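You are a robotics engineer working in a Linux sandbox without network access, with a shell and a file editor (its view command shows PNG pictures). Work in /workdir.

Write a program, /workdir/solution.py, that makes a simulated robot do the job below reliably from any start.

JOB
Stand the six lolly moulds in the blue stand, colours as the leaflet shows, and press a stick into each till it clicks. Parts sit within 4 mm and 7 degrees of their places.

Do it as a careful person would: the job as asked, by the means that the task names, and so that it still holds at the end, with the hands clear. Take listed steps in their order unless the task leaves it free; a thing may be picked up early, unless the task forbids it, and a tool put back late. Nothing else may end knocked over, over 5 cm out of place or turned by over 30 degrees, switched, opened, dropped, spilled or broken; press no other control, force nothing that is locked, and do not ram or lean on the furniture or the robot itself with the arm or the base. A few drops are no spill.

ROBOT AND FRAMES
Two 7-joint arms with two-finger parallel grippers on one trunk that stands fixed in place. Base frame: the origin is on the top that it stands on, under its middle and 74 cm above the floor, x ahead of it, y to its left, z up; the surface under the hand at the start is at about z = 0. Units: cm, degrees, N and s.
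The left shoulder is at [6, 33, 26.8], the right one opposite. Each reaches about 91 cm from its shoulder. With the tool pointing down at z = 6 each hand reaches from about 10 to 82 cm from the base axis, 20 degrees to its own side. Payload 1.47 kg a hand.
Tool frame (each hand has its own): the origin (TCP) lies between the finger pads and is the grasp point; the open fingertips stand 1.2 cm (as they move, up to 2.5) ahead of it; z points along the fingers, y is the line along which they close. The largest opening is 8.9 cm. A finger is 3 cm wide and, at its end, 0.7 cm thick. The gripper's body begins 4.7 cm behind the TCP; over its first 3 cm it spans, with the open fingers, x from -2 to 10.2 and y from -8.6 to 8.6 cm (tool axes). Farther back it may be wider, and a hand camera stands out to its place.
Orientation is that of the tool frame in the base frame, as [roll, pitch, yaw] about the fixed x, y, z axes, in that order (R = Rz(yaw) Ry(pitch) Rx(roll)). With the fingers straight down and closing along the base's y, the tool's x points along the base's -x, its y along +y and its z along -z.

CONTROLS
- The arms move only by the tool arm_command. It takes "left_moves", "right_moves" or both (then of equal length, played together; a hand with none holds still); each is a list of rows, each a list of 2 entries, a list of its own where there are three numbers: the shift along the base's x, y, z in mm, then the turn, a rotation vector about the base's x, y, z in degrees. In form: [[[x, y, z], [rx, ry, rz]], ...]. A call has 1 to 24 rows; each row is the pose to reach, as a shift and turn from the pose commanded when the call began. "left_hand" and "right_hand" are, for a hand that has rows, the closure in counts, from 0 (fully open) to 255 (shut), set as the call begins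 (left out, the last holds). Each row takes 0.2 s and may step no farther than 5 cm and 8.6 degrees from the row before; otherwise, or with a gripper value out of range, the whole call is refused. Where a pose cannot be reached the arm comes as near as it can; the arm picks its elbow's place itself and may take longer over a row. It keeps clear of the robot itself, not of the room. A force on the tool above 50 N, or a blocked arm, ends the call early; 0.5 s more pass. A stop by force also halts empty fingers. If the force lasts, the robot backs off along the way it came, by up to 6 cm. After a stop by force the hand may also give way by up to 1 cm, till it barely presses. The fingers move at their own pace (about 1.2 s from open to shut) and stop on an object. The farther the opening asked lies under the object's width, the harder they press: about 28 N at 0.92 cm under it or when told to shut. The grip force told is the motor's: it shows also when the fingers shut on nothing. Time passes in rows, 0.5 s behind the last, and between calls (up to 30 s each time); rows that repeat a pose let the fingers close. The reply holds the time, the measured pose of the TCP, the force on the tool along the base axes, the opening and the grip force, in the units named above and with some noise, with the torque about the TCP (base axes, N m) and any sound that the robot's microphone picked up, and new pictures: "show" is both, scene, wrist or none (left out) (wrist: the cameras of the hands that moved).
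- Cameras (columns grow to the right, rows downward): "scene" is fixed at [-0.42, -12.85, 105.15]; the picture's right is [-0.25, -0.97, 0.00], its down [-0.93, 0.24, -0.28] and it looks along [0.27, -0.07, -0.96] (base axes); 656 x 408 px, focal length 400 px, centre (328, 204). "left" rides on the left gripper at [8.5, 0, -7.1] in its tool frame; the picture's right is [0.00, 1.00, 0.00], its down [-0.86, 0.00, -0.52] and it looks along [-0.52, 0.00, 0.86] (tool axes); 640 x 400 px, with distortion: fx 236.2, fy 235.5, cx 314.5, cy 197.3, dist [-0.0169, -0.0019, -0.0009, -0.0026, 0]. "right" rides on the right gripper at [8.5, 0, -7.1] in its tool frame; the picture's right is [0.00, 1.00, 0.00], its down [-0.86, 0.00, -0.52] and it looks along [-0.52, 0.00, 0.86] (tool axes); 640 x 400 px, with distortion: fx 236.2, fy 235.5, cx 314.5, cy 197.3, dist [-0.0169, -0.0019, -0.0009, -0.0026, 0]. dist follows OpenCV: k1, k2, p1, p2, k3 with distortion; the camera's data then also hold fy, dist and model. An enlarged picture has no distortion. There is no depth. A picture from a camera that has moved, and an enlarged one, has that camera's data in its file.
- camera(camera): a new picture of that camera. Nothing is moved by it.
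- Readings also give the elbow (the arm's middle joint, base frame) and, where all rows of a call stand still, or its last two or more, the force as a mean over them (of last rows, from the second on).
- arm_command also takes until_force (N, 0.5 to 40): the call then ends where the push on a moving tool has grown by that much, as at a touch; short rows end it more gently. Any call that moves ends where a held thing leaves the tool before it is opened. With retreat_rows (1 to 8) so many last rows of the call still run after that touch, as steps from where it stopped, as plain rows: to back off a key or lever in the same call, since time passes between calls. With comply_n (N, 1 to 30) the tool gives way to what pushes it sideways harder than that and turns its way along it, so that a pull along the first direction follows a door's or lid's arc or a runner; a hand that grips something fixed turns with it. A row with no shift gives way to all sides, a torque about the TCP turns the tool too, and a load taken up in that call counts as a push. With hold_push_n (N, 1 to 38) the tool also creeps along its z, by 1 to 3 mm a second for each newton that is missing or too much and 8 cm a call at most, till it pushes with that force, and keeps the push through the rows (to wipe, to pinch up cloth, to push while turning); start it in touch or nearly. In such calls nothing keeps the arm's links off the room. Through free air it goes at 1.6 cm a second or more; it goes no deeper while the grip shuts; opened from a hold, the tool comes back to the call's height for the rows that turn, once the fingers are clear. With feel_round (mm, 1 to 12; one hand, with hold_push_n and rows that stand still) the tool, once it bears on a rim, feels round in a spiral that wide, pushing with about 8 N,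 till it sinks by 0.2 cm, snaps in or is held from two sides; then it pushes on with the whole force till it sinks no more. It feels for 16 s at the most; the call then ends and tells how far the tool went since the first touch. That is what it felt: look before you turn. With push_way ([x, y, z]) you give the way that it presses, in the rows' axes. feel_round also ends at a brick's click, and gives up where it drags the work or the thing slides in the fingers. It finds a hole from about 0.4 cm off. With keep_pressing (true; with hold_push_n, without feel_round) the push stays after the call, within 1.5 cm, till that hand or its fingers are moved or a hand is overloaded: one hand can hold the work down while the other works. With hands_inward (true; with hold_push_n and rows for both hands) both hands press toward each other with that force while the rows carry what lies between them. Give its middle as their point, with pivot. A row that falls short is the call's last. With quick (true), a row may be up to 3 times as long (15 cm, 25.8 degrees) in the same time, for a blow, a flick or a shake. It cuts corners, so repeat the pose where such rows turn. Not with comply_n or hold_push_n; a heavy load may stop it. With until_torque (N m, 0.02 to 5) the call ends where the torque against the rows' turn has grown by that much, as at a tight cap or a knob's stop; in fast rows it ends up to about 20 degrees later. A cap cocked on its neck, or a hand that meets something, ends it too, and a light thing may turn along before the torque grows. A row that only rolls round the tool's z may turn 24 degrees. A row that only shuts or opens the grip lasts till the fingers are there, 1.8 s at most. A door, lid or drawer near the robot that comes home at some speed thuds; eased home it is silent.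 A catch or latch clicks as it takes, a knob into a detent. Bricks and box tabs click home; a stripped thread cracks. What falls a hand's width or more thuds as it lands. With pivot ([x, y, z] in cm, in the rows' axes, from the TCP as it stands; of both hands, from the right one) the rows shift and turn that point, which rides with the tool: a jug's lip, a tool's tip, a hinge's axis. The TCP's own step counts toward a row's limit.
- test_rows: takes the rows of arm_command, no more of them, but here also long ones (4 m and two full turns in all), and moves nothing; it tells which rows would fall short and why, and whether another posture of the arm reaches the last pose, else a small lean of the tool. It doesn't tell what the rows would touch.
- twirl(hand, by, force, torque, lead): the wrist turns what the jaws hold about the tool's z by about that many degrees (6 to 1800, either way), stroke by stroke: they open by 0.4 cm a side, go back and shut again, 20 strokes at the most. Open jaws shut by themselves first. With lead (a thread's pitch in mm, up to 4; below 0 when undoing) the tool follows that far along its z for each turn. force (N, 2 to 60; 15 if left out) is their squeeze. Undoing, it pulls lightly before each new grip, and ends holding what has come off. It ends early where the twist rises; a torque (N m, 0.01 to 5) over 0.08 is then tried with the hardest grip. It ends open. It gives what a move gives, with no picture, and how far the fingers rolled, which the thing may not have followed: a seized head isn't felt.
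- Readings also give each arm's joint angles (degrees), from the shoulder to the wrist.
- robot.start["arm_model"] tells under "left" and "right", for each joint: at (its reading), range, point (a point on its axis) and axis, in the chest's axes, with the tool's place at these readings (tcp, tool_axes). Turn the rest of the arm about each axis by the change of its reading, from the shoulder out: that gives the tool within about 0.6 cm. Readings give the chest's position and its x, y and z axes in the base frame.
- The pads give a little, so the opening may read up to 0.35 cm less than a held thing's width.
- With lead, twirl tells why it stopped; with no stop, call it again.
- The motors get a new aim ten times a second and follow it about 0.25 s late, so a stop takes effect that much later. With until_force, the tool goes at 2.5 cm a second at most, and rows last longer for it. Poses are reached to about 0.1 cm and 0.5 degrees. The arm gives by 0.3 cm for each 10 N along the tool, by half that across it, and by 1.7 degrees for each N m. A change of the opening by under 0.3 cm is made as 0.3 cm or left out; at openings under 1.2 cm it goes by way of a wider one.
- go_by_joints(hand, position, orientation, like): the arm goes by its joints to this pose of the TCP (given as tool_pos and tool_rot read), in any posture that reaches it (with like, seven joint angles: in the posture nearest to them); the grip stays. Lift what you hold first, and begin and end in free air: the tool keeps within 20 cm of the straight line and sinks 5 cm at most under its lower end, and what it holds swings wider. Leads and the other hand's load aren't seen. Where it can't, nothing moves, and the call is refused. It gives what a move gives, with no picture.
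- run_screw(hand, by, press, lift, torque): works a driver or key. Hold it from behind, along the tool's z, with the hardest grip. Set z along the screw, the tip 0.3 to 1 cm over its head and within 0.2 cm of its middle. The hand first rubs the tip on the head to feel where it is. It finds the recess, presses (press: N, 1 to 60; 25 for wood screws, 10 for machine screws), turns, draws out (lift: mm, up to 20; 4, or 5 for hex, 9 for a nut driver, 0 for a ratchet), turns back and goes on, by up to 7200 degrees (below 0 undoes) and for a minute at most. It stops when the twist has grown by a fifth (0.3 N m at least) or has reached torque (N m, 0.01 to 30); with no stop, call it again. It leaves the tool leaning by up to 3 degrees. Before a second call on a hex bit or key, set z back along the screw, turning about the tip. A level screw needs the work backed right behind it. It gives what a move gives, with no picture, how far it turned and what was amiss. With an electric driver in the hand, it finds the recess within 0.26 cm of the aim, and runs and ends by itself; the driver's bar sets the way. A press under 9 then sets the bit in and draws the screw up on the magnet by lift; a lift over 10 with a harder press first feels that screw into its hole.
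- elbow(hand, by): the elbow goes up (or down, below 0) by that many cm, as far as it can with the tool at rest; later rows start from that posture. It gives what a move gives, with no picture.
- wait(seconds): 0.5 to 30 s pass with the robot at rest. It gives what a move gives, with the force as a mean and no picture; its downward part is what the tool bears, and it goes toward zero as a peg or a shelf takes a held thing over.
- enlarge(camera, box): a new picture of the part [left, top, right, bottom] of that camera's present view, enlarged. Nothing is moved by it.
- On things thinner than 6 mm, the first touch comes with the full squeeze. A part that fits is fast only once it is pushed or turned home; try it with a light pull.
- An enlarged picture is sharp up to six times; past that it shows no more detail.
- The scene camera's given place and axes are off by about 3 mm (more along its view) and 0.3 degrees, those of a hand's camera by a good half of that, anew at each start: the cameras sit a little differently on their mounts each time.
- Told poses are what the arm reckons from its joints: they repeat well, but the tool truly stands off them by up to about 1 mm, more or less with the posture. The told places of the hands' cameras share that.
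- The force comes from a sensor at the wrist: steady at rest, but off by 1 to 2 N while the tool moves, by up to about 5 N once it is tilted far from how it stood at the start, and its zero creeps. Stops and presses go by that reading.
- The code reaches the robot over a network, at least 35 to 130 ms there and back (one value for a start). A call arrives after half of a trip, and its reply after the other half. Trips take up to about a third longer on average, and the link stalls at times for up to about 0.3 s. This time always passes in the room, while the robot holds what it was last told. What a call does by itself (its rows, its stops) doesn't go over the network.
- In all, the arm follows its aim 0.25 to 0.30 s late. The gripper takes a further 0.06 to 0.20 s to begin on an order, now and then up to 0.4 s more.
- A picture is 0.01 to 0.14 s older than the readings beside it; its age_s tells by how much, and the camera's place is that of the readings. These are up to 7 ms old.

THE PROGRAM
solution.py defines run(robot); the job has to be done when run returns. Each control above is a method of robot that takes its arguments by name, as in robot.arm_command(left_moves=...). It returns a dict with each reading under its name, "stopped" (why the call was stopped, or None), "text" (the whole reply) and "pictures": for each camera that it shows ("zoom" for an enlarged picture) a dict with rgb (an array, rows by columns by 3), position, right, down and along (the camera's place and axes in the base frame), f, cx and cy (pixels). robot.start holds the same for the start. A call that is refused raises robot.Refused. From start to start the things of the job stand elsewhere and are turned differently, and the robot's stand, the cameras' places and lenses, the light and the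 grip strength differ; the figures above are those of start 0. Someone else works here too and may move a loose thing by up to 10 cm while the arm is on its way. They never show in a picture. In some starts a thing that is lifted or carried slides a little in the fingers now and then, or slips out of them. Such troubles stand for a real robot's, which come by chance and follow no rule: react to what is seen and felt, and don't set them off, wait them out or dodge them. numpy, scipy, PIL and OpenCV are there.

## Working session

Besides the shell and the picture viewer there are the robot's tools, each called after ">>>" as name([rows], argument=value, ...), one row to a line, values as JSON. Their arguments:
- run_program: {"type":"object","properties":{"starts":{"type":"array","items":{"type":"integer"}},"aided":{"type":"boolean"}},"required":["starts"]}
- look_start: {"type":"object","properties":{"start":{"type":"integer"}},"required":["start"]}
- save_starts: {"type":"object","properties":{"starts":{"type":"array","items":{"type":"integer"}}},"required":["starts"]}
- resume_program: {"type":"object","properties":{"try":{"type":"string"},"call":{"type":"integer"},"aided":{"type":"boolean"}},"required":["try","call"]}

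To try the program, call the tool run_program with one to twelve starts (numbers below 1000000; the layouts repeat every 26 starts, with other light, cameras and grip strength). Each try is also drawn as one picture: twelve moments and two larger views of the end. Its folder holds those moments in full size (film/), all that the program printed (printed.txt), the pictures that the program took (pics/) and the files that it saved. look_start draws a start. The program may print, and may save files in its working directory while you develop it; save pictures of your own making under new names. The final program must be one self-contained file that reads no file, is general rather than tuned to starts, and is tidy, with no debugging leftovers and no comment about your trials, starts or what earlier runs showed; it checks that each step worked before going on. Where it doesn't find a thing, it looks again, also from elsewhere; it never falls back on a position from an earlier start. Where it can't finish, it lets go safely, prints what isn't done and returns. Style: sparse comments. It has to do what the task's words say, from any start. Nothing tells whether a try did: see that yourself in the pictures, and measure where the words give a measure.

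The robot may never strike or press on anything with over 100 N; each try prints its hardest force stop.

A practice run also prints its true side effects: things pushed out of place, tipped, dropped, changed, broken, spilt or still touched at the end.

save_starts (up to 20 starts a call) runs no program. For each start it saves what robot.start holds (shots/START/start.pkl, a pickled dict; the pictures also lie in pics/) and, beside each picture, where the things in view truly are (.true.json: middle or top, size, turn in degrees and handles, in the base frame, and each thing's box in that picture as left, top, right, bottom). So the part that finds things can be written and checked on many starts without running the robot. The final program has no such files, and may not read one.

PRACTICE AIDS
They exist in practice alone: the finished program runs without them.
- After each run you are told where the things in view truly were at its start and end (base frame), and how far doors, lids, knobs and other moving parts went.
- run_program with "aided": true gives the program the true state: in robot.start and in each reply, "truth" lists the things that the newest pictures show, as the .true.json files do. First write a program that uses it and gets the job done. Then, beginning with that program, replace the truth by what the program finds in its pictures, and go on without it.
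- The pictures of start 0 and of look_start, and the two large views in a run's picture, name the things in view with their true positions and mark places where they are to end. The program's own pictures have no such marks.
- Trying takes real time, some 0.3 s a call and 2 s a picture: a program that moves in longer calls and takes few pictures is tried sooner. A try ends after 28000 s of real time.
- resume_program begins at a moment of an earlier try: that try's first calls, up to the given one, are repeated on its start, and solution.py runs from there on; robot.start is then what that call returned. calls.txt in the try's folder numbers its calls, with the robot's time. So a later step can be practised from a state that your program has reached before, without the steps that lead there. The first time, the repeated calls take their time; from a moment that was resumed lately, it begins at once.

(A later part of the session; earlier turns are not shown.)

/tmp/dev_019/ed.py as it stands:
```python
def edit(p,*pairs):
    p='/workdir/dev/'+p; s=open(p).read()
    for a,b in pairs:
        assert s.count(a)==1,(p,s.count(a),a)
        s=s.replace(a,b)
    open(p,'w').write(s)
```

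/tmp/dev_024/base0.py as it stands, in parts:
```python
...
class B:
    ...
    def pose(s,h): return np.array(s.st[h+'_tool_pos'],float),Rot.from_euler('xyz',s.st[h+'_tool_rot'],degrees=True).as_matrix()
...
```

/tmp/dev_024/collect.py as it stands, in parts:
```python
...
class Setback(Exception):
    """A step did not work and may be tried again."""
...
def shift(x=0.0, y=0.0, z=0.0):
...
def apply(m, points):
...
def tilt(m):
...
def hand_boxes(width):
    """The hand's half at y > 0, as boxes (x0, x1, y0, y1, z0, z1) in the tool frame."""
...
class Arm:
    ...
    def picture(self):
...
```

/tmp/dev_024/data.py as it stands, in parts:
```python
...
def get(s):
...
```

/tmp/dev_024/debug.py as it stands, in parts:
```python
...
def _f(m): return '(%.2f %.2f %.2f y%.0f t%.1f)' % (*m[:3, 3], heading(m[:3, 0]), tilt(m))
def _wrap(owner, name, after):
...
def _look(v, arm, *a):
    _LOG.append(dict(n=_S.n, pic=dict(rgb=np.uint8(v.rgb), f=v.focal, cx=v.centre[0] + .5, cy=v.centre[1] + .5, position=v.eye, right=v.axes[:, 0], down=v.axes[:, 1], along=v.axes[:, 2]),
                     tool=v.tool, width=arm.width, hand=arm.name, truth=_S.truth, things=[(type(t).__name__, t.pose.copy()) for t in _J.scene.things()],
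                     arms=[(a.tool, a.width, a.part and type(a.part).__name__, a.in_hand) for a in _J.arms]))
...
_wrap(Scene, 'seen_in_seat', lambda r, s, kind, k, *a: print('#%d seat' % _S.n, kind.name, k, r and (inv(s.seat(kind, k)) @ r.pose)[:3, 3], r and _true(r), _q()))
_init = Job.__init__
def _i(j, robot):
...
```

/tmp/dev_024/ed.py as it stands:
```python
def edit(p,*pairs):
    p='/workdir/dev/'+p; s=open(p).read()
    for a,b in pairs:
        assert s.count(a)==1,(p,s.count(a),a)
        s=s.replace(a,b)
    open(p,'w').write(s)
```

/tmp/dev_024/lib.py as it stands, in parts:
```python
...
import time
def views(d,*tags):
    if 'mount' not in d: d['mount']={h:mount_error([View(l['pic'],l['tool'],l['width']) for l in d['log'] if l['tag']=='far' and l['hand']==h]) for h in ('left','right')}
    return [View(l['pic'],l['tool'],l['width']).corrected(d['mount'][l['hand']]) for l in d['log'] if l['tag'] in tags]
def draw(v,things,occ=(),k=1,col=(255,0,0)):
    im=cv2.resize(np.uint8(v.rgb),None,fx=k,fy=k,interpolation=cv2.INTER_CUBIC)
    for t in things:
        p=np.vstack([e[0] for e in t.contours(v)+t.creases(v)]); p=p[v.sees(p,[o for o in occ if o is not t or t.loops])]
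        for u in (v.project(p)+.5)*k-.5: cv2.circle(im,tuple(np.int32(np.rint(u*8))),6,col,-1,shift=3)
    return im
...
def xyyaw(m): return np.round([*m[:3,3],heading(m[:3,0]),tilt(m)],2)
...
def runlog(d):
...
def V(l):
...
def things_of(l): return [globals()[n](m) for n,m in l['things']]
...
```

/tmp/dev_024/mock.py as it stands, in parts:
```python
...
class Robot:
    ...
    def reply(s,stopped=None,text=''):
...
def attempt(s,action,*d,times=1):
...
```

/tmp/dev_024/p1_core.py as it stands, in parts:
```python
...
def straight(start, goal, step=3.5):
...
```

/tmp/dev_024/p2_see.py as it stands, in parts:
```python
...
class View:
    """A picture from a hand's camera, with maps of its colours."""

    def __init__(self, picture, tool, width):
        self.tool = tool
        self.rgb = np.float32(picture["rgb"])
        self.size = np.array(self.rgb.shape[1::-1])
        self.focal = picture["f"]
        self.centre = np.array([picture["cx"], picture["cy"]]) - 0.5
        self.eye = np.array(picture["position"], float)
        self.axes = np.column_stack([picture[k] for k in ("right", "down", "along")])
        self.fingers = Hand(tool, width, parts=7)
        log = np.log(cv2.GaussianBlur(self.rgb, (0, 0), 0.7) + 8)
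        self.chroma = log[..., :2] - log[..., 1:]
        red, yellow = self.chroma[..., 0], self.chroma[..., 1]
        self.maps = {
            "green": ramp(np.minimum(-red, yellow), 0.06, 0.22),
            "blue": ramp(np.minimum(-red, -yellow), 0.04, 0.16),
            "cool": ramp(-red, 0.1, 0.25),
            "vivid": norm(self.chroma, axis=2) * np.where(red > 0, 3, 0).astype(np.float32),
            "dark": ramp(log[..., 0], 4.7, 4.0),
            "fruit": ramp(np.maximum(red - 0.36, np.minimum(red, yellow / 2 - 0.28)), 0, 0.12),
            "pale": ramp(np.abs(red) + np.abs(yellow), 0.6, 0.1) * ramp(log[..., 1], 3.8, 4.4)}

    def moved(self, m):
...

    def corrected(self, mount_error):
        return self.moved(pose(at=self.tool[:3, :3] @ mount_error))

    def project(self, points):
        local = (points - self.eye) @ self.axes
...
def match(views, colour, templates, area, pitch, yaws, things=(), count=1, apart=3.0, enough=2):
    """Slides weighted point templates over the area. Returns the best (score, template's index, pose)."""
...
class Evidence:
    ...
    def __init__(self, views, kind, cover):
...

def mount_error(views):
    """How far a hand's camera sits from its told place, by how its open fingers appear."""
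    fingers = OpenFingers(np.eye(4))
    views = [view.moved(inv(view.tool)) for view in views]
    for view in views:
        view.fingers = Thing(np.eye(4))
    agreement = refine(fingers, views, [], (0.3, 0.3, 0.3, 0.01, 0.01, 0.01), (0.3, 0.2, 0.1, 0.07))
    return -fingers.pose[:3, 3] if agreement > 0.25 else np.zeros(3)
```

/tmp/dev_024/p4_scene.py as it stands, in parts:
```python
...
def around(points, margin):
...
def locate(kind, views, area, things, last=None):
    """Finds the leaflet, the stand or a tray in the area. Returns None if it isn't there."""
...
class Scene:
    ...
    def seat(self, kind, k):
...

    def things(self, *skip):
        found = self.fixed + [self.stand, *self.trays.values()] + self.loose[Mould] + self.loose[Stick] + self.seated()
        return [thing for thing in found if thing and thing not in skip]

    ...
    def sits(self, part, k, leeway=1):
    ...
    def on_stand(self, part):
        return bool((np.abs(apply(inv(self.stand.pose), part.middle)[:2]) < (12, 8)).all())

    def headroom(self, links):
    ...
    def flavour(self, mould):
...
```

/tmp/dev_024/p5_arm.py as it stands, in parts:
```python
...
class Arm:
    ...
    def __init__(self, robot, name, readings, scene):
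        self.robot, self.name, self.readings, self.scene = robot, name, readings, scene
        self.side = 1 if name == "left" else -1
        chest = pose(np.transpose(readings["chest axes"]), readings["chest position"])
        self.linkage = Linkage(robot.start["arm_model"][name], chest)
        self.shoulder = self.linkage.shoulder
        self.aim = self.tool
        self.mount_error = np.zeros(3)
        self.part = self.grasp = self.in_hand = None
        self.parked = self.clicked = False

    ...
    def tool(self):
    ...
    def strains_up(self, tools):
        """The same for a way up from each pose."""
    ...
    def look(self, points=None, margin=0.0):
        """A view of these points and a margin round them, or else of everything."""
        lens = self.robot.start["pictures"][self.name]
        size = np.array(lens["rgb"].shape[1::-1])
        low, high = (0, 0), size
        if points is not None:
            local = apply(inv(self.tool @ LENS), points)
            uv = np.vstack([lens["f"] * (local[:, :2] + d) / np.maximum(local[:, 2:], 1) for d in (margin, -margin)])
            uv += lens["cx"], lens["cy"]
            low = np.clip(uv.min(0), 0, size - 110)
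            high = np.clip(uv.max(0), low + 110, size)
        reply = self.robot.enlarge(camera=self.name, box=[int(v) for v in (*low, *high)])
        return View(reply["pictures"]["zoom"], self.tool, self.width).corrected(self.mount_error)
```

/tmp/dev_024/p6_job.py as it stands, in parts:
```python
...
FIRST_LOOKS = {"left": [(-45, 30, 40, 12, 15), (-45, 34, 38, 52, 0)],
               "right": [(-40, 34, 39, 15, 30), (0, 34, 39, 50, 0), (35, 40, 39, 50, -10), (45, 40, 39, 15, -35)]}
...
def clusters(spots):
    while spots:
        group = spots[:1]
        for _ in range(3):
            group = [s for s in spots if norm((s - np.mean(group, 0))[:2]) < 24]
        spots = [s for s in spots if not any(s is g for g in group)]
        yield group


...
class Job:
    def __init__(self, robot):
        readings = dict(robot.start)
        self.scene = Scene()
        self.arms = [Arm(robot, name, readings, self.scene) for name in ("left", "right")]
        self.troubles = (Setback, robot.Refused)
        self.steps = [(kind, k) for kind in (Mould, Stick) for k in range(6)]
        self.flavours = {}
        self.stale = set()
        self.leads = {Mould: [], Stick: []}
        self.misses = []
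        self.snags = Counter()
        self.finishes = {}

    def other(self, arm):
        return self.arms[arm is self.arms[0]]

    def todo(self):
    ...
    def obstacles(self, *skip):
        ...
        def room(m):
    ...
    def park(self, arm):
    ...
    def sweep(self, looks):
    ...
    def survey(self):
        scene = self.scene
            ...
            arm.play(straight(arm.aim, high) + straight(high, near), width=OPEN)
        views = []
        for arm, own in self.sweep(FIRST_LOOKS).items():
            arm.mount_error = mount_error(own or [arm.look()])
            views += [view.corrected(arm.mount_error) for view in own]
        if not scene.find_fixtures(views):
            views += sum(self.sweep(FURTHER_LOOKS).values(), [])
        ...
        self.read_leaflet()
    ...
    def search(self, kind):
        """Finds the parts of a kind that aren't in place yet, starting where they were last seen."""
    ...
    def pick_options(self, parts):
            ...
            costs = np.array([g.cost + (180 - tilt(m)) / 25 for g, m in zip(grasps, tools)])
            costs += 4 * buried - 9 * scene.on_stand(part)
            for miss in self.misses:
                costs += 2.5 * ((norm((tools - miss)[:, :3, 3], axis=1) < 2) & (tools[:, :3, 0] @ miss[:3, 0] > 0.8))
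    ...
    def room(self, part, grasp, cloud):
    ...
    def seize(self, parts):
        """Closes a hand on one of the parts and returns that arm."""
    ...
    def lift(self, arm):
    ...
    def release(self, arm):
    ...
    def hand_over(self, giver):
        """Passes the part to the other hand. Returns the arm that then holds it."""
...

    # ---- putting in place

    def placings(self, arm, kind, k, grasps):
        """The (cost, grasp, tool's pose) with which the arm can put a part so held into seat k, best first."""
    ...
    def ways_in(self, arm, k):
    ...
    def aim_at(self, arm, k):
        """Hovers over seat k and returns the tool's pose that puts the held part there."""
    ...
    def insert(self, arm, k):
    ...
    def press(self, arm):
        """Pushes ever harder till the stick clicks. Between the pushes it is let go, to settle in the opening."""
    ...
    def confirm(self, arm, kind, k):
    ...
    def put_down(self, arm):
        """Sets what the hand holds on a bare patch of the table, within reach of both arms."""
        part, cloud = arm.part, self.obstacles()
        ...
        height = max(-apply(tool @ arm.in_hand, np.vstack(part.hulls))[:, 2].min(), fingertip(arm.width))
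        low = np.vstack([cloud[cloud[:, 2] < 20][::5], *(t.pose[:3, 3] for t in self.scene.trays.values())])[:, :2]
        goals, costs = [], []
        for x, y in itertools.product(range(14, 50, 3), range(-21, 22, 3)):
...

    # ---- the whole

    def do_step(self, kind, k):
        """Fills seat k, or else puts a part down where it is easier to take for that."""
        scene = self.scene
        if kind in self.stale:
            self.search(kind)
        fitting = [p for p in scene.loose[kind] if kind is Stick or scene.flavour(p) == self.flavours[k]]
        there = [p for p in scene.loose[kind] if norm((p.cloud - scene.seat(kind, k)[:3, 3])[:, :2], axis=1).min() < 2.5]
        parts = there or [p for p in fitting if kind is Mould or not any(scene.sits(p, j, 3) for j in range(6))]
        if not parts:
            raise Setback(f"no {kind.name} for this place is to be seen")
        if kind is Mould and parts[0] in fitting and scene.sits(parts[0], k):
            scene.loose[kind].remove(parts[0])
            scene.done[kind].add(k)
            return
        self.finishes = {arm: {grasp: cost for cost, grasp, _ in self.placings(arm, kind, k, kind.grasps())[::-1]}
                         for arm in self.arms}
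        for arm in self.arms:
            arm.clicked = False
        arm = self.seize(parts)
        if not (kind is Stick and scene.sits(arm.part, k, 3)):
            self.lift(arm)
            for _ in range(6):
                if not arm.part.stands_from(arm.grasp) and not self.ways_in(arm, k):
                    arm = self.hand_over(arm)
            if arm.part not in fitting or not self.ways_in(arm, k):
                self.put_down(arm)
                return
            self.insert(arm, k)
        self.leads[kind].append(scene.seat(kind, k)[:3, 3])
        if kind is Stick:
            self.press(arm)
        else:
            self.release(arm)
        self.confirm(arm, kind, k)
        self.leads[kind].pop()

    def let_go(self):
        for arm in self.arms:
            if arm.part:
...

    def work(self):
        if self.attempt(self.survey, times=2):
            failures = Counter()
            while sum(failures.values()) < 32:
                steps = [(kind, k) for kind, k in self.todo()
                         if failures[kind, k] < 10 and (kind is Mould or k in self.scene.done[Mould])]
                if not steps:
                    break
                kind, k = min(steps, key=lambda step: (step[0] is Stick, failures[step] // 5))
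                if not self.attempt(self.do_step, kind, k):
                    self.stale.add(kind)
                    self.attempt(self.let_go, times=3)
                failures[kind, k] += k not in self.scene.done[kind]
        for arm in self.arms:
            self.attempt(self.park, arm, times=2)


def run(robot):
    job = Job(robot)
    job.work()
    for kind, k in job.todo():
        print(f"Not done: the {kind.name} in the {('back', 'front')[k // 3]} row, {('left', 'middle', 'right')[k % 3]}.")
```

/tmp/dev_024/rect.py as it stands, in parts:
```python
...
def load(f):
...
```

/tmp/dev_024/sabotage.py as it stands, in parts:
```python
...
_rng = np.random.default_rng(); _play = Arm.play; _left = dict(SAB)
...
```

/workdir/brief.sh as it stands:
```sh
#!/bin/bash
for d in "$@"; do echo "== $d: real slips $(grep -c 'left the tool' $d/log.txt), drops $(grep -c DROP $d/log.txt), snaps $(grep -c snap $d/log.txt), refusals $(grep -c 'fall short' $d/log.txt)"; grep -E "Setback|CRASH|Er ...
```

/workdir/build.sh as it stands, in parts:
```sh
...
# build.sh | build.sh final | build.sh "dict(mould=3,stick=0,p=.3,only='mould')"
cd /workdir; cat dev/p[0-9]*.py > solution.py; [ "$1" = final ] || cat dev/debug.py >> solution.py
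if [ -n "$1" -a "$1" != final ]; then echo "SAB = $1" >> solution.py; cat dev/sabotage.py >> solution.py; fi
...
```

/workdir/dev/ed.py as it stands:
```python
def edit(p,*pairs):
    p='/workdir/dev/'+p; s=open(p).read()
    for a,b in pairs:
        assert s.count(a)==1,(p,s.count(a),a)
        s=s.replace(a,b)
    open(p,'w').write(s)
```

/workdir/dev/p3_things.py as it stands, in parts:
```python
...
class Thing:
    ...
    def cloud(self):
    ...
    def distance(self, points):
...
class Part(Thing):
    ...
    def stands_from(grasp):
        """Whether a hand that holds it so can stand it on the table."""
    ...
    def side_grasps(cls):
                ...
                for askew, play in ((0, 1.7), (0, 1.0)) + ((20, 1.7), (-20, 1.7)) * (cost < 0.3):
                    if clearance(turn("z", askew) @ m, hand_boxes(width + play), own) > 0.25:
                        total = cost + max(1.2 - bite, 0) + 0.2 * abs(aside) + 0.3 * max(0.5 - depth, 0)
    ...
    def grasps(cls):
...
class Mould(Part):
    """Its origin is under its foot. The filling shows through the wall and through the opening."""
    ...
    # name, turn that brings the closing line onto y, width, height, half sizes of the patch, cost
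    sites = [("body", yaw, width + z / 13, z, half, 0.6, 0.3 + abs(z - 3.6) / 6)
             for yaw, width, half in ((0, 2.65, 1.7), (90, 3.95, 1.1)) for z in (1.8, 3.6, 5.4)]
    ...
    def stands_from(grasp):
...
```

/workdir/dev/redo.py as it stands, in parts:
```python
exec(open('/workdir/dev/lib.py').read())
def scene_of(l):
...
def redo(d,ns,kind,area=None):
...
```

View /workdir/viz/a.png

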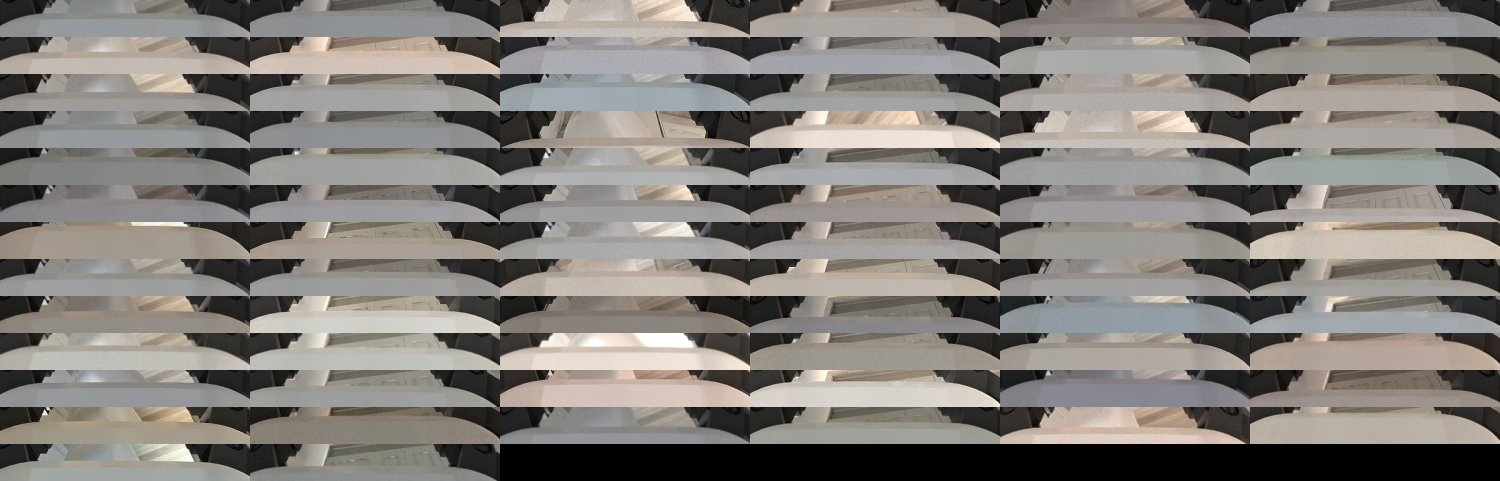

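```bash
cd /workdir && python - <<'E'
exec(open('dev/ed.py').read())
edit('p2_see.py',
("""    def __init__(self, picture, tool, width):
        self.tool = tool
        self.rgb = np.float32(picture["rgb"])
""","""    def __init__(self, picture, tool, width, gains=1.0, offset=(0, 0, 0)):
        self.source, self.tool = (picture, tool, width), tool
        self.rgb = np.float32(picture["rgb"] / gains)
"""),
("""        self.eye = np.array(picture["position"], float)
""","""        self.eye = picture["position"] + tool[:3, :3] @ offset
"""),
("""    def corrected(self, mount_error):
        return self.moved(pose(at=self.tool[:3, :3] @ mount_error))

""",""),
("""def mount_error(views):""",
'''def colour_cast(views):
    """The gains of a hand's camera, by how the hand's grey housing appears along the bottom of wide views."""
    grey = np.median([view.rgb[-6:, 260:380] for view in views], axis=(0, 1, 2))
    return np.clip(grey / grey[1], 0.82, 1.22)


def mount_error(views):'''))
edit('p5_arm.py',
("""        self.mount_error = np.zeros(3)
""","""        self.calibration = ()
"""),
("""        return View(reply["pictures"]["zoom"], self.tool, self.width).corrected(self.mount_error)
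""",'''        return View(reply["pictures"]["zoom"], self.tool, self.width, *self.calibration)

    def calibrate(self, views):
        """Learns the camera's errors from wide views, and returns these views set right."""
        raw = [View(*view.source) for view in views or [self.look()]]
        self.calibration = colour_cast(raw), mount_error(raw)
        return [View(*view.source, *self.calibration) for view in raw]
'''))
edit('p6_job.py',
("""        views = []
        for arm, own in self.sweep(FIRST_LOOKS).items():
            arm.mount_error = mount_error(own or [arm.look()])
            views += [view.corrected(arm.mount_error) for view in own]
""","""        views = [view for arm, own in self.sweep(FIRST_LOOKS).items() for view in arm.calibrate(own)]
"""),
("""        for _ in range(3):
            goal = self.aim_at(arm, k)
""","""        for aside in (0, 0, 0.2, -0.2):
            goal = self.aim_at(arm, k) @ shift(aside)
"""))
s=open('dev/lib.py').read()
a=s.index('def views(');b=s.index('def draw(')
s=s[:a]+'''def views(d,*tags):
    if 'mount' not in d:
        raw={h:[View(l['pic'],l['tool'],l['width']) for l in d['log'] if l['tag']=='far' and l['hand']==h] for h in ('left','right')}
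        d['mount']={h:(colour_cast(v),mount_error(v)) for h,v in raw.items()}
    return [View(l['pic'],l['tool'],l['width'],*d['mount'][l['hand']]) for l in d['log'] if l['tag'] in tags]
'''+s[b:]
open('dev/lib.py','w').write(s)
E
grep -n "corrected\|mount_error" dev/*.py | grep -v "^dev/p[0-9]" | cut -c1-150
python - <<'E'
exec(open('/workdir/dev/lib.py').read())
d=get(3); print([(l['tag'],l['pic']['rgb'].shape) for l in d['log']][:8])
E
```

```text
dev/collect.py:165:        self.mount_error = np.zeros(3)
dev/lib.py:12:        d['mount']={h:(colour_cast(v),mount_error(v)) for h,v in raw.items()}
dev/mock.py:141:mount_error=lambda v:np.zeros(3)
[('fingers', (397, 640, 3)), ('fingers', (397, 640, 3)), ('far', (345, 640, 3)), ('far', (345, 640, 3)), ('far', (345, 640, 3)), ('far', (345, 640, 3)), ('far', (345, 640, 3)), ('far', (345, 640, 3))]
```

```bash
cd /workdir && python - <<'E'
s=open('dev/lib.py').read()
s=s.replace("d['mount']={h:(colour_cast(v),mount_error(v)) for h,v in raw.items()}","d['mount']={h:(colour_cast([View(l['pic'],l['tool'],l['width']) for l in d['log'] if l['tag']=='fingers' and l['hand']==h]),mount_error(v)) for h,v in raw.items()}")
s=s.replace("np.uint8(v.rgb)","np.uint8(np.minimum(v.rgb,255))")
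open('dev/lib.py','w').write(s)
s=open('dev/debug.py').read(); s=s.replace("np.uint8(v.rgb)","np.uint8(np.minimum(v.rgb, 255))")
s=s.replace("_init = Job.__init__","_wrap(Arm, 'calibrate', lambda r, a, v: print('calibration', a.name, *a.calibration))\n_init = Job.__init__"); open('dev/debug.py','w').write(s)
E
sed -n 120,160p dev/mock.py | cut -c1-200
cat > /tmp/t1.py <<'E'
exec(open('/workdir/dev/redo.py').read())
L=runlog('025_start43')
g=colour_cast([V(L[n]) for n in (16,19,22,25)]); print(g)
for ns,kind,c in (((34,37,40),Tray,(37,-1,0)),((43,48,51,55),StickTray,(35,-56,0))):
  for gg in (1.0,g):
    vs=[View(*V(L[n]).source,gg) for n in ns]
    print(match(vs,'pale',[kind.template],around(c,13),.8,range(0,180,4))[0][0], (t:=locate(kind,vs,around(c,13),[])) and (xyyaw(t.pose),t.agreement))
E
python /tmp/t1.py; (time python dev/mkworlds.py) > /tmp/mk.txt 2>&1 &
```

```text
def follow_tray(s,kind,views,middle): s.trays[kind]=copy.copy(R.trays[kind])
Scene.follow_tray=follow_tray
def free(s,kind): return [p for p in R.parts if type(p) is kind and not any(gap(p.pose,q.pose)<1 for q in s.seated())]
Scene.spots=lambda s,kind,views:[p.middle for p in free(s,kind) if seen(p,views,2)]
def find_parts(s,kind,views,area):
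    ins=lambda p:area[0]<p.pose[0,3]<area[1] and area[2]<p.pose[1,3]<area[3]
    s.loose[kind]=[p for p in s.loose[kind] if not ins(p)]+[copy.copy(p) for p in free(s,kind) if ins(p) and seen(p,views,min(2,len(views)))]
Scene.find_parts=find_parts
def follow_part(s,part,view):
    if not seen(part,[view]): R.note('part not in view')
    return any(gap(p.pose,part.pose)<.3 for p in R.parts)
Scene.follow_part=follow_part
def seen_in_seat(s,kind,k,view,cover=()):
    p=[copy.copy(p) for p in R.parts if type(p) is kind and s.sits(p,k)]
    if p and not seen(p[0],[view]): R.note('seat not in view')
    return p[0] if p else None
Scene.seen_in_seat=seen_in_seat
def fit_held(s,arm,view,cover=()):
    if not arm.holds(): raise Setback('left the hand')
    arm.in_hand=R.held[arm.name][1]; arm.load()
Job.fit_held=fit_held
mount_error=lambda v:np.zeros(3)
def read_leaflet(s):
    arm=s.arms[1]
    if not any(s.travel(arm,[arm.polar(arm.bearing(s.scene.leaflet.pose)+a,r,38,50,-a)],OPEN) for a,r in ((0, 32), (15, 28), (-15, 28), (0, 22))): raise Setback('leaflet')
    s.flavours={k:(1,2,0)[k%3] for k in range(6)}; s.steps[:6]=[(Mould,c+r) for c in range(3) for r in (0,3)]
Job.read_leaflet=read_leaflet
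_co=Job.close_on; CLOSING=[None]
def close_on(s,arm,part,grasp,back):
    CLOSING[0]=grasp; _co(s,arm,part,grasp,back)
    if R.held[arm.name]: R.held[arm.name]=(R.held[arm.name][0],inv(grasp.settled)); R.held[arm.name][0].pose=arm.tool@inv(grasp.settled)
    if R.v: print('#%d closed'%R.n,arm.name,part.name,grasp.site,xyyaw(arm.tool),arm.joints.round())
Job.close_on=close_on
def attempt(s,action,*d,times=1):
    for _ in range(times):
        try: action(*d); return True
        except s.troubles as t: R.note('Setback %s'%t)
    return False
Job.attempt=attempt
def go(n,seed=0,wild=0,verbose=False):
    global R,JOB
[0.89 1.   1.09]
0.24194571375846863 None
0.5924168229103088 (array([37.01, -0.6 , -0.01, 93.61,  0.05]), np.float64(0.5161038019262648))
0.24006086587905884 None
0.6465060114860535 (array([ 35.83, -56.56,  -0.09,  89.89,   0.07]), np.float64(0.3769872964393304))
```

```bash
cd /workdir; pgrep -af mkworlds; cat /tmp/mk.txt; grep -n "calibrat\|colour_cast" dev/*.py | cut -c1-140
```

```text
0 True True [-18. -18.  53.  57.  81.  82.] 2 [6, 6] [0.16 0.15] 21s
1 True True [-20. -20.  54.  57.  79.  80.] 2 [6, 6] [0.14 0.16] 21s
10 True True [-19. -19.  44.  53.  79.  79.] 2 [6, 6] [0.15 0.12] 22s
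11 True True [-18. -17.  52.  52.  75.  77.] 2 [6, 6] [0.25 0.2 ] 21s
28 True True [-21. -20.  54.  55.  77.  78.] 2 [6, 6] [0.21 0.21] 19s
3 True True [-17. -17.  51.  53.  78.  79.] 2 [6, 6] [0.28 0.08] 19s
4 True True [-20. -20.  50.  50.  78.  79.] 2 [6, 6] [0.27 0.33] 20s
5 True True [-21. -21.  52.  53.  78.  79.] 2 [6, 6] [0.31 0.23] 20s
6 True True [-22. -22.  45.  52.  80.  80.] 2 [6, 6] [0.18 0.18] 20s
7 True True [-18. -18.  52.  54.  78.  78.] 2 [6, 6] [0.19 0.27] 21s
8 True True [-19. -18.  51.  54.  76.  79.] 2 [6, 6] [0.24 0.12] 21s
9 True True [-18. -18.  54.  55.  78.  78.] 2 [6, 6] [0.19 0.18] 20s
12 True True [-21. -20.  52.  52.  78.  79.] 2 [6, 6] [0.21 0.1 ] 21s
14 True True [-21. -20.  55.  58.  79.  80.] 2 [6, 6] [0.11 0.08] 21s
16 True True [-19. -18.  54.  55.  78.  79.] 2 [6, 6] [0.12 0.09] 21s
17 True True [-20. -17.  52.  57.  78.  78.] 2 [6, 6] [0.44 0.18] 20s
18 True True [-23. -22.  55.  56.  78.  81.] 2 [6, 6] [0.24 0.18] 21s
19 True True [-22. -22.  52.  52.  78.  79.] 2 [6, 6] [0.19 0.16] 22s
21 True True [-21. -20.  55.  56.  81.  82.] 2 [6, 6] [0.13 0.09] 21s
22 True True [-23. -23.  54.  55.  77.  80.] 2 [6, 6] [0.25 0.29] 21s
23 True True [-21. -20.  55.  56.  79.  80.] 2 [6, 6] [0.29 0.3 ] 21s
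25 True True [-18. -17.  53.  60.  79.  82.] 2 [6, 6] [0.33 0.23] 21s
39 True True [-21. -21.  56.  57.  78.  80.] 2 [6, 6] [0.27 0.32] 20s

real	7m55.163s
user	12m43.231s
sys	0m0.892s
dev/debug.py:53:_wrap(Arm, 'calibrate', lambda r, a, v: print('calibration', a.name, *a.calibration))
dev/lib.py:12:        d['mount']={h:(colour_cast([View(l['pic'],l['tool'],l['width']) for l in d['log'] if l['tag']=='fingers' and l['hand']
dev/p2_see.py:236:def colour_cast(views):
dev/p5_arm.py:85:        self.calibration = ()
dev/p5_arm.py:244:        return View(reply["pictures"]["zoom"], self.tool, self.width, *self.calibration)
dev/p5_arm.py:246:    def calibrate(self, views):
dev/p5_arm.py:249:        self.calibration = colour_cast(raw), mount_error(raw)
dev/p5_arm.py:250:        return [View(*view.source, *self.calibration) for view in raw]
dev/p6_job.py:134:        views = [view for arm, own in self.sweep(FIRST_LOOKS).items() for view in arm.calibrate(own)]
```

```bash
cd /workdir && cat > /tmp/sl.py <<'E'
import glob,re,numpy as np
tot=0
for d in sorted(glob.glob('runs/01[1-9]_*')+glob.glob('runs/02*')):
    try: t=open(d+'/log.txt').read().splitlines()
    except: continue
    tot+=1; stand=None; last=''
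    for l in t:
        if m:=re.search(r'stand \w+ \(([-\d.]+) ([-\d.]+)',l): stand=np.array(m.groups(),float)
        if re.search(r'#\d+ (closed|aim|held)',l): last=' '.join(l.split()[1:5])
        if 'left the tool' in l:
            p=np.array(re.findall(r'\[([-\d.]+), ([-\d.]+), ([-\d.]+)\]',l)[0],float); w=l.split()[-1]
            print(d[5:],l.split()[0],p.round(),'dist to stand %.0f'%np.linalg.norm(p[:2]-stand) if stand is not None else '',last)
print(tot)
E
python /tmp/sl.py
```

```text
014_start1 #385 [32. -5. 26.] dist to stand 25 held right top dTraceback (most recent call last):
  File "/tmp/sl.py", line 11, in <module>
    p=np.array(re.findall(r'\[([-\d.]+), ([-\d.]+), ([-\d.]+)\]',l)[0],float); w=l.split()[-1]
               ~~~~~~~~~~~~~~~~~~~~~~~~~~~~~~~~~~~~~~~~~~~~~~~~~~~~^^^
IndexError: list index out of range
```

```bash
cd /workdir && sed -i "s/if 'left the tool' in l:/if 'left the tool' in l and l.startswith('   #'):/" /tmp/sl.py && python /tmp/sl.py
```

```text
014_start1 #385 [32. -5. 26.] dist to stand 25 held right top d
015_start1 #181 [30. -2. 13.] dist to stand 29 closed right flange 5.0
015_start1 #388 [31.  4. 12.] dist to stand 35 closed left blade 0.3
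015_start1 #642 [31.  4. 12.] dist to stand 35 closed left blade 0.3
016_start3 #289 [ 44. -34.  26.] dist to stand 9 closed right blade 1.15
019_start15 #80 [35. -8. 19.] dist to stand 21 closed right top 4.4
019_start20 #92 [ 36. -20.  20.] dist to stand 9 closed right top 3.1
019_start27 #341 [ 41. -17.  22.] dist to stand 15 closed left top 1.2
019_start27 #433 [39. -3. 13.] dist to stand 28 closed right blade 0.3
019_start32 #107 [ 43. -21.  20.] dist to stand 11 closed right top 3.1
019_start32 #320 [38. -3. 23.] dist to stand 27 closed right blade 1.15
020_start1 #66 [ 43. -30.  20.]  closed right top 3.1
020_start20 #261 [35. -6. 15.] dist to stand 23 closed right body 4.226923076923077
020_start3 #415 [38. -2. 15.] dist to stand 25 closed left top 3.1
021_start10 #486 [21.  9. 14.] dist to stand 41 closed right flange 5.0
021_start5 #84 [ 33. -22.  11.] dist to stand 8 aim 3 (33.18 -21.58
021_start5 #255 [39.  5. 14.] dist to stand 34 closed right flange 5.0
021_start5 #591 [ 36. -10.  19.] dist to stand 18 closed left top 1.2
021_start5 #715 [39. -4. 23.] dist to stand 24 closed right blade 1.15
021_start6 #136 [40.  7. 19.] dist to stand 37 closed right top 3.1
021_start7 #195 [39. -2. 23.] dist to stand 26 closed right flange 5.0
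021_start7 #233 [32.  7. 16.] dist to stand 35 closed right flange 5.0
021_start7 #337 [42. -1. 21.] dist to stand 28 closed right blade 1.15
021_start7 #613 [43.  5. 27.] dist to stand 33 closed left top 1.2
021_start9 #244 [44. -4. 25.] dist to stand 26 closed left top 1.2
021_start9 #716 [39. -4. 25.] dist to stand 26 closed left top 1.2
024_start25 #569 [ 34. -19.  23.] dist to stand 10 closed left top 1.2
025_start36 #134 [ 34. -10.  19.] dist to stand 19 closed right top 3.1
025_start38 #296 [37. -9. 24.] dist to stand 19 closed left top 2.2
025_start43 #127 [32. -6. 19.] dist to stand 26 closed right top 3.1
025_start44 #63 [41. -1. 18.]  closed right top 3.1
025_start44 #114 [27.  3. 19.] dist to stand 33 closed right top 3.1
025_start44 #359 [ 43. -10.  30.] dist to stand 20 closed left top 1.2
50
```

```bash
cd /workdir && cp -r dev /tmp/dev_025 && python - <<'E'
exec(open('dev/ed.py').read())
edit('p4_scene.py',
("""        return bool((np.abs(apply(inv(self.stand.pose), part.middle)[:2]) < (12, 8)).all())
""","""        return (np.abs(apply(inv(self.stand.pose), part.cloud)[:, :2]) < (10, 6)).all(1).any()
"""))
edit('p6_job.py',
("""            costs += 4 * buried - 9 * scene.on_stand(part)
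""","""            costs += 4 * buried
"""),
("""        self.finishes = {}

""","""        self.finishes = {}
        self.snapped = set()
        self.fumbles = 0

"""))
s=open('dev/p6_job.py').read()
a=s.index("    # ---- the whole"); b=s.index("    def let_go(self):")
s=s[:a]+'''    # ---- the whole

    def fits(self, part, k):
        return isinstance(part, Stick) or self.scene.flavour(part) == self.flavours[k]

    def at_home(self, part, k):
        """Whether a part stands in seat k as it should, though a stick may still need pressing."""
        return self.fits(part, k) and self.scene.sits(part, k, 3 if isinstance(part, Stick) else 1)

    def strays(self):
        """The parts of one kind that lie on the stand where they don't belong."""
        for parts in self.scene.loose.values():
            if found := [p for p in parts if self.scene.on_stand(p) and not any(self.at_home(p, k) for k in range(6))]:
                return found
        return []

    def clear_stand(self):
        """Moves a stray part to the table. If that keeps failing, the nearest bare mould goes first to make room."""
        scene, parts = self.scene, self.strays()
        self.stale.add(type(parts[0]))
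        bare = {k: parts[0].distance(Mould(scene.seat(Mould, k)).cloud).min()
                for k in scene.done[Mould] - scene.done[Stick]}
        if self.fumbles > 1 and min(bare.values(), default=np.inf) < 4:
            k = min(bare, key=bare.get)
            parts = [Mould(scene.seat(Mould, k))]
            scene.done[Mould].remove(k)
            scene.loose[Mould] += parts
            self.stale.add(Mould)
            self.fumbles = 0
        self.fumbles += 1
        kind = type(parts[0])
        finishes = {g: 0 for g in kind.grasps() if kind is Stick or kind.stands_from(g)}
        self.finishes = dict.fromkeys(self.arms, finishes)
        arm = self.seize(parts)
        self.lift(arm)
        self.put_down(self.pass_on(arm, lambda holder: holder.grasp in finishes))
        self.fumbles = 0

    def do_step(self, kind, k):
        """Fills seat k, or else puts a part down where it is easier to take for that."""
        scene = self.scene
        there = [p for p in scene.loose[kind] if self.at_home(p, k)]
        if there and (kind is Mould or k in self.snapped):
            scene.loose[kind].remove(there[0])
            scene.done[kind].add(k)
            return
        parts = there or [p for p in scene.loose[kind]
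                          if self.fits(p, k) and not any(self.at_home(p, j) for j in range(6))]
        if not parts:
            raise Setback(f"no {kind.name} for this place is to be seen")
        self.finishes = {arm: {grasp: cost for cost, grasp, _ in self.placings(arm, kind, k, kind.grasps())[::-1]}
                         for arm in self.arms}
        for arm in self.arms:
            arm.clicked = False
        arm = self.seize(parts)
        if not there:
            self.lift(arm)
            arm = self.pass_on(arm, lambda holder: kind.stands_from(holder.grasp) or self.ways_in(holder, k))
            if not self.ways_in(arm, k):
                self.put_down(arm)
                return
            self.insert(arm, k)
        self.leads[kind].append(scene.seat(kind, k)[:3, 3])
        if kind is Stick:
            self.press(arm)
            self.snapped.add(k)
        else:
            self.release(arm)
        self.confirm(arm, kind, k)
        self.leads[kind].pop()

'''+s[b:]
a=s.index("    def work(self):"); b=s.index("def run(robot):")
s=s[:a]+'''    def work(self):
        failures, clearings = Counter(), 0
        while sum(failures.values()) < 32:
            steps = [(kind, k) for kind, k in self.todo()
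                     if failures[kind, k] < 10 and (kind is Mould or k in self.scene.done[Mould])]
            if not steps:
                break
            for kind in (Mould, Stick):
                if kind in self.stale:
                    self.attempt(self.search, kind)
            if clearings < 16 and self.strays():
                clearings += 1
                self.attempt(self.clear_stand)
            else:
                kind, k = min(steps, key=lambda step: (step[0] is Stick, failures[step] // 5))
                if not self.attempt(self.do_step, kind, k):
                    self.stale.add(kind)
                failures[kind, k] += k not in self.scene.done[kind]
            self.attempt(self.let_go, times=3)


'''+s[b:]
s=s.replace('''    job.work()
''','''    if job.attempt(job.survey, times=2):
        job.work()
    for arm in job.arms:
        job.attempt(job.park, arm, times=2)
''')
s=s.replace('''    # ---- putting in place
''','''    def pass_on(self, arm, suits):
        """Passes the part to and fro till the way that an arm holds it suits. Returns that arm."""
        for _ in range(6):
            if not suits(arm):
                arm = self.hand_over(arm)
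        return arm

    # ---- putting in place
''')
s=s.replace('''        low = np.vstack([cloud[cloud[:, 2] < 20][::5], *(t.pose[:3, 3] for t in self.scene.trays.values())])[:, :2]
''','''        low = cloud[cloud[:, 2] < 20][::5, :2]
''').replace('''"""Sets what the hand holds on a bare patch of the table, within reach of both arms."""''','''"""Sets what the hand holds on a bare patch within reach of both arms."""''')
open('dev/p6_job.py','w').write(s)
E
cat /tmp/d6.py | head -30; sed -n 160,200p dev/mock.py | cut -c1-220; sed -n 95,119p dev/mock.py | cut -c1-200
```

```text
import sys
src=open('/workdir/dev/mock.py').read().split("if __name__")[0]; exec(src)
_se=Job.seize
class Stop(BaseException): pass
cnt=[0]
def se(s,parts):
    try: return _se(s,parts)
    except Setback as e:
        if 'no way' not in str(e): raise
        for part in parts:
            print(part.name,xyyaw(part.pose),part.middle,'axis',part.pose[:3,2],[(type(t).__name__,round(t.distance(part.cloud).min(),1)) for t in s.scene.things(part) if t.distance(part.cloud).min()<4])
            cloud=s.obstacles(part); gs=[g for g in part.grasps() if part.pose[2,:3]@g.pose[:3,2]<-.55]
            rooms=np.array([s.room(part,g,cloud) for g in gs]); print(len(gs),'room',np.sort(rooms)[-5:])
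            for a in s.arms:
                st=a.strains_up([part.pose@g.pose for g in gs]); ok=(st<np.inf); print(a.name,ok.sum(),(ok&(rooms>-.25)).sum(),np.sort(rooms[ok])[-3:])
        print(len(list(itertools.islice(s.pick_options(parts),150))))
        raise Stop
Job.seize=se
try: go(int(sys.argv[1]),int(sys.argv[2]),1)
except Stop: pass
    global R,JOB
    R=Robot(n,seed,wild,verbose); st=dict(R.start); st.update(R.reply()); R.start=st; t0=time.process_time()
    JOB=Job(R)
    try: JOB.work()
    except RuntimeError: print('TOO MANY')
    print(n,seed,'TODO' if JOB.todo() else 'ok',[(k.name,i) for k,i in JOB.todo()],'calls',R.n,'clock %.0f'%R.clock,'ho',R.handovers,'unw',R.unw,'cpu %.0f'%(time.process_time()-t0),'stand',xyyaw(R.stand.pose)[[0,1,3]].ro
if __name__=='__main__':
    for n in eval(sys.argv[1]): go(n,int(sys.argv[2]),int(sys.argv[2])>0,len(sys.argv)>3)
            if s.held[h]:
                p,ih=s.held[h]; new=m@ih
                if 'until_force' in k:
                    seat=[s.stand.pose@x@p.seat for x in Stand.seats if norm((new-s.stand.pose@x)[:2,3])<1]
                    if seat:
                        low=seat[0][2,3]+(0.3 if isinstance(p,Stick) and k['until_force']<10 else 0)
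                        if new[2,3]<low:
                            if isinstance(p,Stick) and k['until_force']>10: text='heard: a snap'
                            m=shift(z=low-new[2,3])@m; s.j[h]=s.L[h].solve(m[None],[s.j[h]])[0]; p.pose=m@ih; s.aim[h]=m; return s.reply('touch',text)
                    elif apply(new,np.vstack(p.hulls))[:,2].min()<0: s.aim[h]=s.tool(h); return s.reply('touch')
                p.pose=new
            s.j[h]=q; s.aim[h]=m
            if len(P)<6 or s.rng.random()<.5: s.check(h)
            if s.wild and s.held[h] and not s.held[o] and s.drops<4 and 'until_force' not in k and s.rng.random()<(.004 if isinstance(p,Stick) else .015):
                s.drop(h); return s.reply('left the tool')
        return s.reply()
_vi=View.__init__
def _v(s,p,t,w): _vi(s,p,t,w); s.size=np.array(p['size'])
View.__init__=_v
def seen(t,views,n=1): return sum(v.sees(t.middle[None])[0] for v in views)>=n
def find_fixtures(s,views):
    s.leaflet=Leaflet(R.leaflet.pose); s.fixed=s.fixed[:1]+[s.leaflet,Wall(s.leaflet.pose)]; s.stand=Stand(R.stand.pose); return True
Scene.find_fixtures=find_fixtures
def follow_stand(s,views,cover=()): s.stand=Stand(R.stand.pose); return True
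Scene.follow_stand=follow_stand
```

```bash
cd /workdir && python - <<'E'
exec(open('dev/ed.py').read())
edit('p6_job.py',
("""            parts = [Mould(scene.seat(Mould, k))]
            scene.done[Mould].remove(k)
            scene.loose[Mould] += parts
            self.stale.add(Mould)
""","""            parts = [scene.unseat(k, self.flavours[k])]
            self.stale.add(Mould)
"""))
edit('p4_scene.py',
("""    def things(self, *skip):""","""    def unseat(self, k, flavour):
        mould = Mould(self.seat(Mould, k))
        mould.shade = self.hues[flavour]
        self.done[Mould].remove(k)
        self.loose[Mould].append(mould)
        return mould

    def things(self, *skip):"""))
s=open('dev/mock.py').read()
s=s.replace("mount_error=lambda v:np.zeros(3)","mount_error=lambda v:np.zeros(3); colour_cast=lambda v:1.0")
s=s.replace("try: JOB.work()","try: JOB.survey(); JOB.work(); [JOB.park(a) for a in JOB.arms]")
open('dev/mock.py','w').write(s)
E
cat > /tmp/t1.py <<'E'
exec(open('/workdir/dev/redo.py').read())
L=runlog('024_start14'); ns=[n for n in L if sum(isinstance(t,Mould) and tilt(t.pose)>45 for t in things_of(L[n]))]
sc=scene_of(L[ns[-1]]); part=[m for m in sc.loose[Mould]][0]; print(xyyaw(part.pose),part.middle,xyyaw(sc.leaflet.pose),xyyaw(sc.trays[Mould].pose))
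class R: start=pickle.load(open('shots/14/start.pkl','rb')); Refused=Setback
J=Job(R); J.scene=sc
for a in J.arms: a.scene=sc
cloud=J.obstacles(part); gs=[g for g in part.grasps() if part.pose[2,:3]@g.pose[:3,2]<-.55]
rooms=np.array([J.room(part,g,cloud) for g in gs]); print(len(gs),len(part.grasps()),'room',np.sort(rooms)[-5:])
for t in sc.things(part): print(type(t).__name__,'%.2f'%max(J.room(part,g,t.cloud) for g in gs),end='; ')
for a in J.arms:
    st=a.strains_up([part.pose@g.pose for g in gs]); ok=(st<np.inf); print(a.name,ok.sum(),(ok&(rooms>-.25)).sum(),np.sort(rooms[ok])[-3:])
E
python /tmp/t1.py
```

```text
[38.84 -5.95  2.05  5.31 86.14] [38.94 -9.94  2.32] [ 50.83 -25.14  -0.02 -86.86   0.3 ] [ 26.18  -1.81   0.09 -93.5    0.13]
344 1624 room [-1.42 -1.4  -1.4  -1.17 -1.17]
Trunk 0.93; Leaflet -1.17; Wall -1.17; Stand 0.93; Tray 0.93; StickTray 0.93; Stick 0.93; Mould 0.93; Mould 0.93; Mould 0.93; Mould 0.93; Mould 0.93; Stick 0.93; Stick 0.93; Stick 0.93; Stick 0.93; left 116 0 [-1.4  -1.17 -1.17]
right 112 0 [-1.4  -1.17 -1.17]
```

```bash
cd /workdir && cat >> /tmp/t1.py <<'E'
for t in sc.fixed: print(type(t).__name__,t.cloud.min(0),t.cloud.max(0),len(t.cloud))
print(apply(inv(sc.leaflet.pose),part.cloud).max(0))
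g=gs[rooms.argmax()]; print(xyyaw(part.pose@g.pose),g.width,g.opening)
E
python /tmp/t1.py | tail -6
```

```text
right 112 0 [-1.4  -1.17 -1.17]
Trunk [-12. -39.   0.] [12. 39. 60.] 5579
Leaflet [ 39.35 -47.37  -0.1 ] [61.83 -2.89 27.3 ] 4464
Wall [ 56.71 -99.48  -0.19] [65.23 50.42 66.06] 1173
[-11.68  -8.49   4.98]
[ 37.16 -11.26   4.21 -88.56 134.68] 4.365384615384616 5.365384615384616
```

```bash
cd /workdir && cat >> /tmp/t1.py <<'E'
for t in sc.fixed:
    r=np.array([J.room(part,g,t.cloud) for g in gs]); print(type(t).__name__,np.sort(r)[[0,100,200,-1]].round(2))
E
python /tmp/t1.py | cut -c1-200
```

```text
[38.84 -5.95  2.05  5.31 86.14] [38.94 -9.94  2.32] [ 50.83 -25.14  -0.02 -86.86   0.3 ] [ 26.18  -1.81   0.09 -93.5    0.13]
344 1624 room [-1.42 -1.4  -1.4  -1.17 -1.17]
Trunk 0.93; Leaflet -1.17; Wall -1.17; Stand 0.93; Tray 0.93; StickTray 0.93; Stick 0.93; Mould 0.93; Mould 0.93; Mould 0.93; Mould 0.93; Mould 0.93; Stick 0.93; Stick 0.93; Stick 0.93; Stick 0.93; le
right 112 0 [-1.4  -1.17 -1.17]
Trunk [-12. -39.   0.] [12. 39. 60.] 5579
Leaflet [ 39.35 -47.37  -0.1 ] [61.83 -2.89 27.3 ] 4464
Wall [ 56.71 -99.48  -0.19] [65.23 50.42 66.06] 1173
[-11.68  -8.49   4.98]
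[ 37.16 -11.26   4.21 -88.56 134.68] 4.365384615384616 5.365384615384616
Trunk [-6.01 -3.69 -2.36  0.93]
Leaflet [-6.01 -3.69 -2.59 -1.17]
Wall [-6.01 -3.69 -2.45 -1.17]
```

```bash
cd /workdir && python - <<'E'
exec(open('dev/ed.py').read())
edit('p3_things.py',
("half, 0.6, 0.3 + abs(z - 3.6) / 6)","half, 0.6, 0.28 + abs(z - 3.6) / 6)"),
("hand_boxes(width + play), own) > 0.25:","hand_boxes(width + play), own) > 0.2:"))
E
python /tmp/t1.py | cut -c1-200 | head -5
```

```text
[38.84 -5.95  2.05  5.31 86.14] [38.94 -9.94  2.32] [ 50.83 -25.14  -0.02 -86.86   0.3 ] [ 26.18  -1.81   0.09 -93.5    0.13]
386 1868 room [-0.36 -0.23 -0.23 -0.11 -0.11]
Trunk 1.00; Leaflet -0.11; Wall 1.00; Stand 1.00; Tray 1.00; StickTray 1.00; Stick 1.00; Mould 1.00; Mould 1.00; Mould 1.00; Mould 1.00; Mould 1.00; Stick 1.00; Stick 1.00; Stick 1.00; Stick 1.00; lef
right 126 2 [-0.36 -0.23 -0.11]
Trunk [-12. -39.   0.] [12. 39. 60.] 5579
```

```bash
cd /workdir && cat >> dev/sabotage.py <<'E'
if SAB.get('over'):
    _over = dict(SAB['over']); _aim = Job.aim_at
    def _aim2(j, arm, k):
        r = _aim(j, arm, k)
        if _over.get(arm.part.name, 0) > 0 and _rng.random() < SAB['q']:
            _over[arm.part.name] -= 1
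            to = apply(j.scene.stand.pose, (*_rng.uniform(-1, 1, 2) * (7, 3), 0)) - arm.load()[0].middle; to[2] = _rng.uniform(0, 4)
            _play(arm, straight(arm.aim, shift(*to) @ arm.aim))
            print('#%d DROP' % _S.n, arm.part.name, arm.load()[0].middle); shut = arm.grasp.width - arm.part.pinch
            _play(arm, straight(arm.aim, shift(1, 1, 3) @ arm.aim, 1), width=arm.width + 1.5); _play(arm, [arm.aim], width=shut, loaded=True)
            raise Setback('dropped on purpose')
        return r
    Job.aim_at = _aim2
E
python - <<'E'
s=open('/workdir/dev/debug.py').read()
s=s.replace("_init = Job.__init__","_wrap(Scene, 'unseat', lambda r, s, k, f: print('#%d UNSEAT' % _S.n, k))\n_wrap(Job, 'put_down', lambda r, j, a: print('#%d PUT' % _S.n, _f(a.tool)))\n_init = Job.__init__")
open('/workdir/dev/debug.py','w').write(s)
E
sed -i 's/nudge|/UNSEAT|PUT|/' brief.sh; ./build.sh "dict(mould=0,stick=0,p=0,over=dict(mould=1,stick=3),q=.5)" && timeout 500 python dev/mock.py "[1]" 0 2>&1 | tail -3 | cut -c1-250
```

```text
1903 solution.py
    return [View(*view.source, *self.calibration) for view in raw]
            ~~~~^^^^^^^^^^^^^^^^^^^^^^^^^^^^^^^^^
TypeError: _v() takes 4 positional arguments but 6 were given
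```

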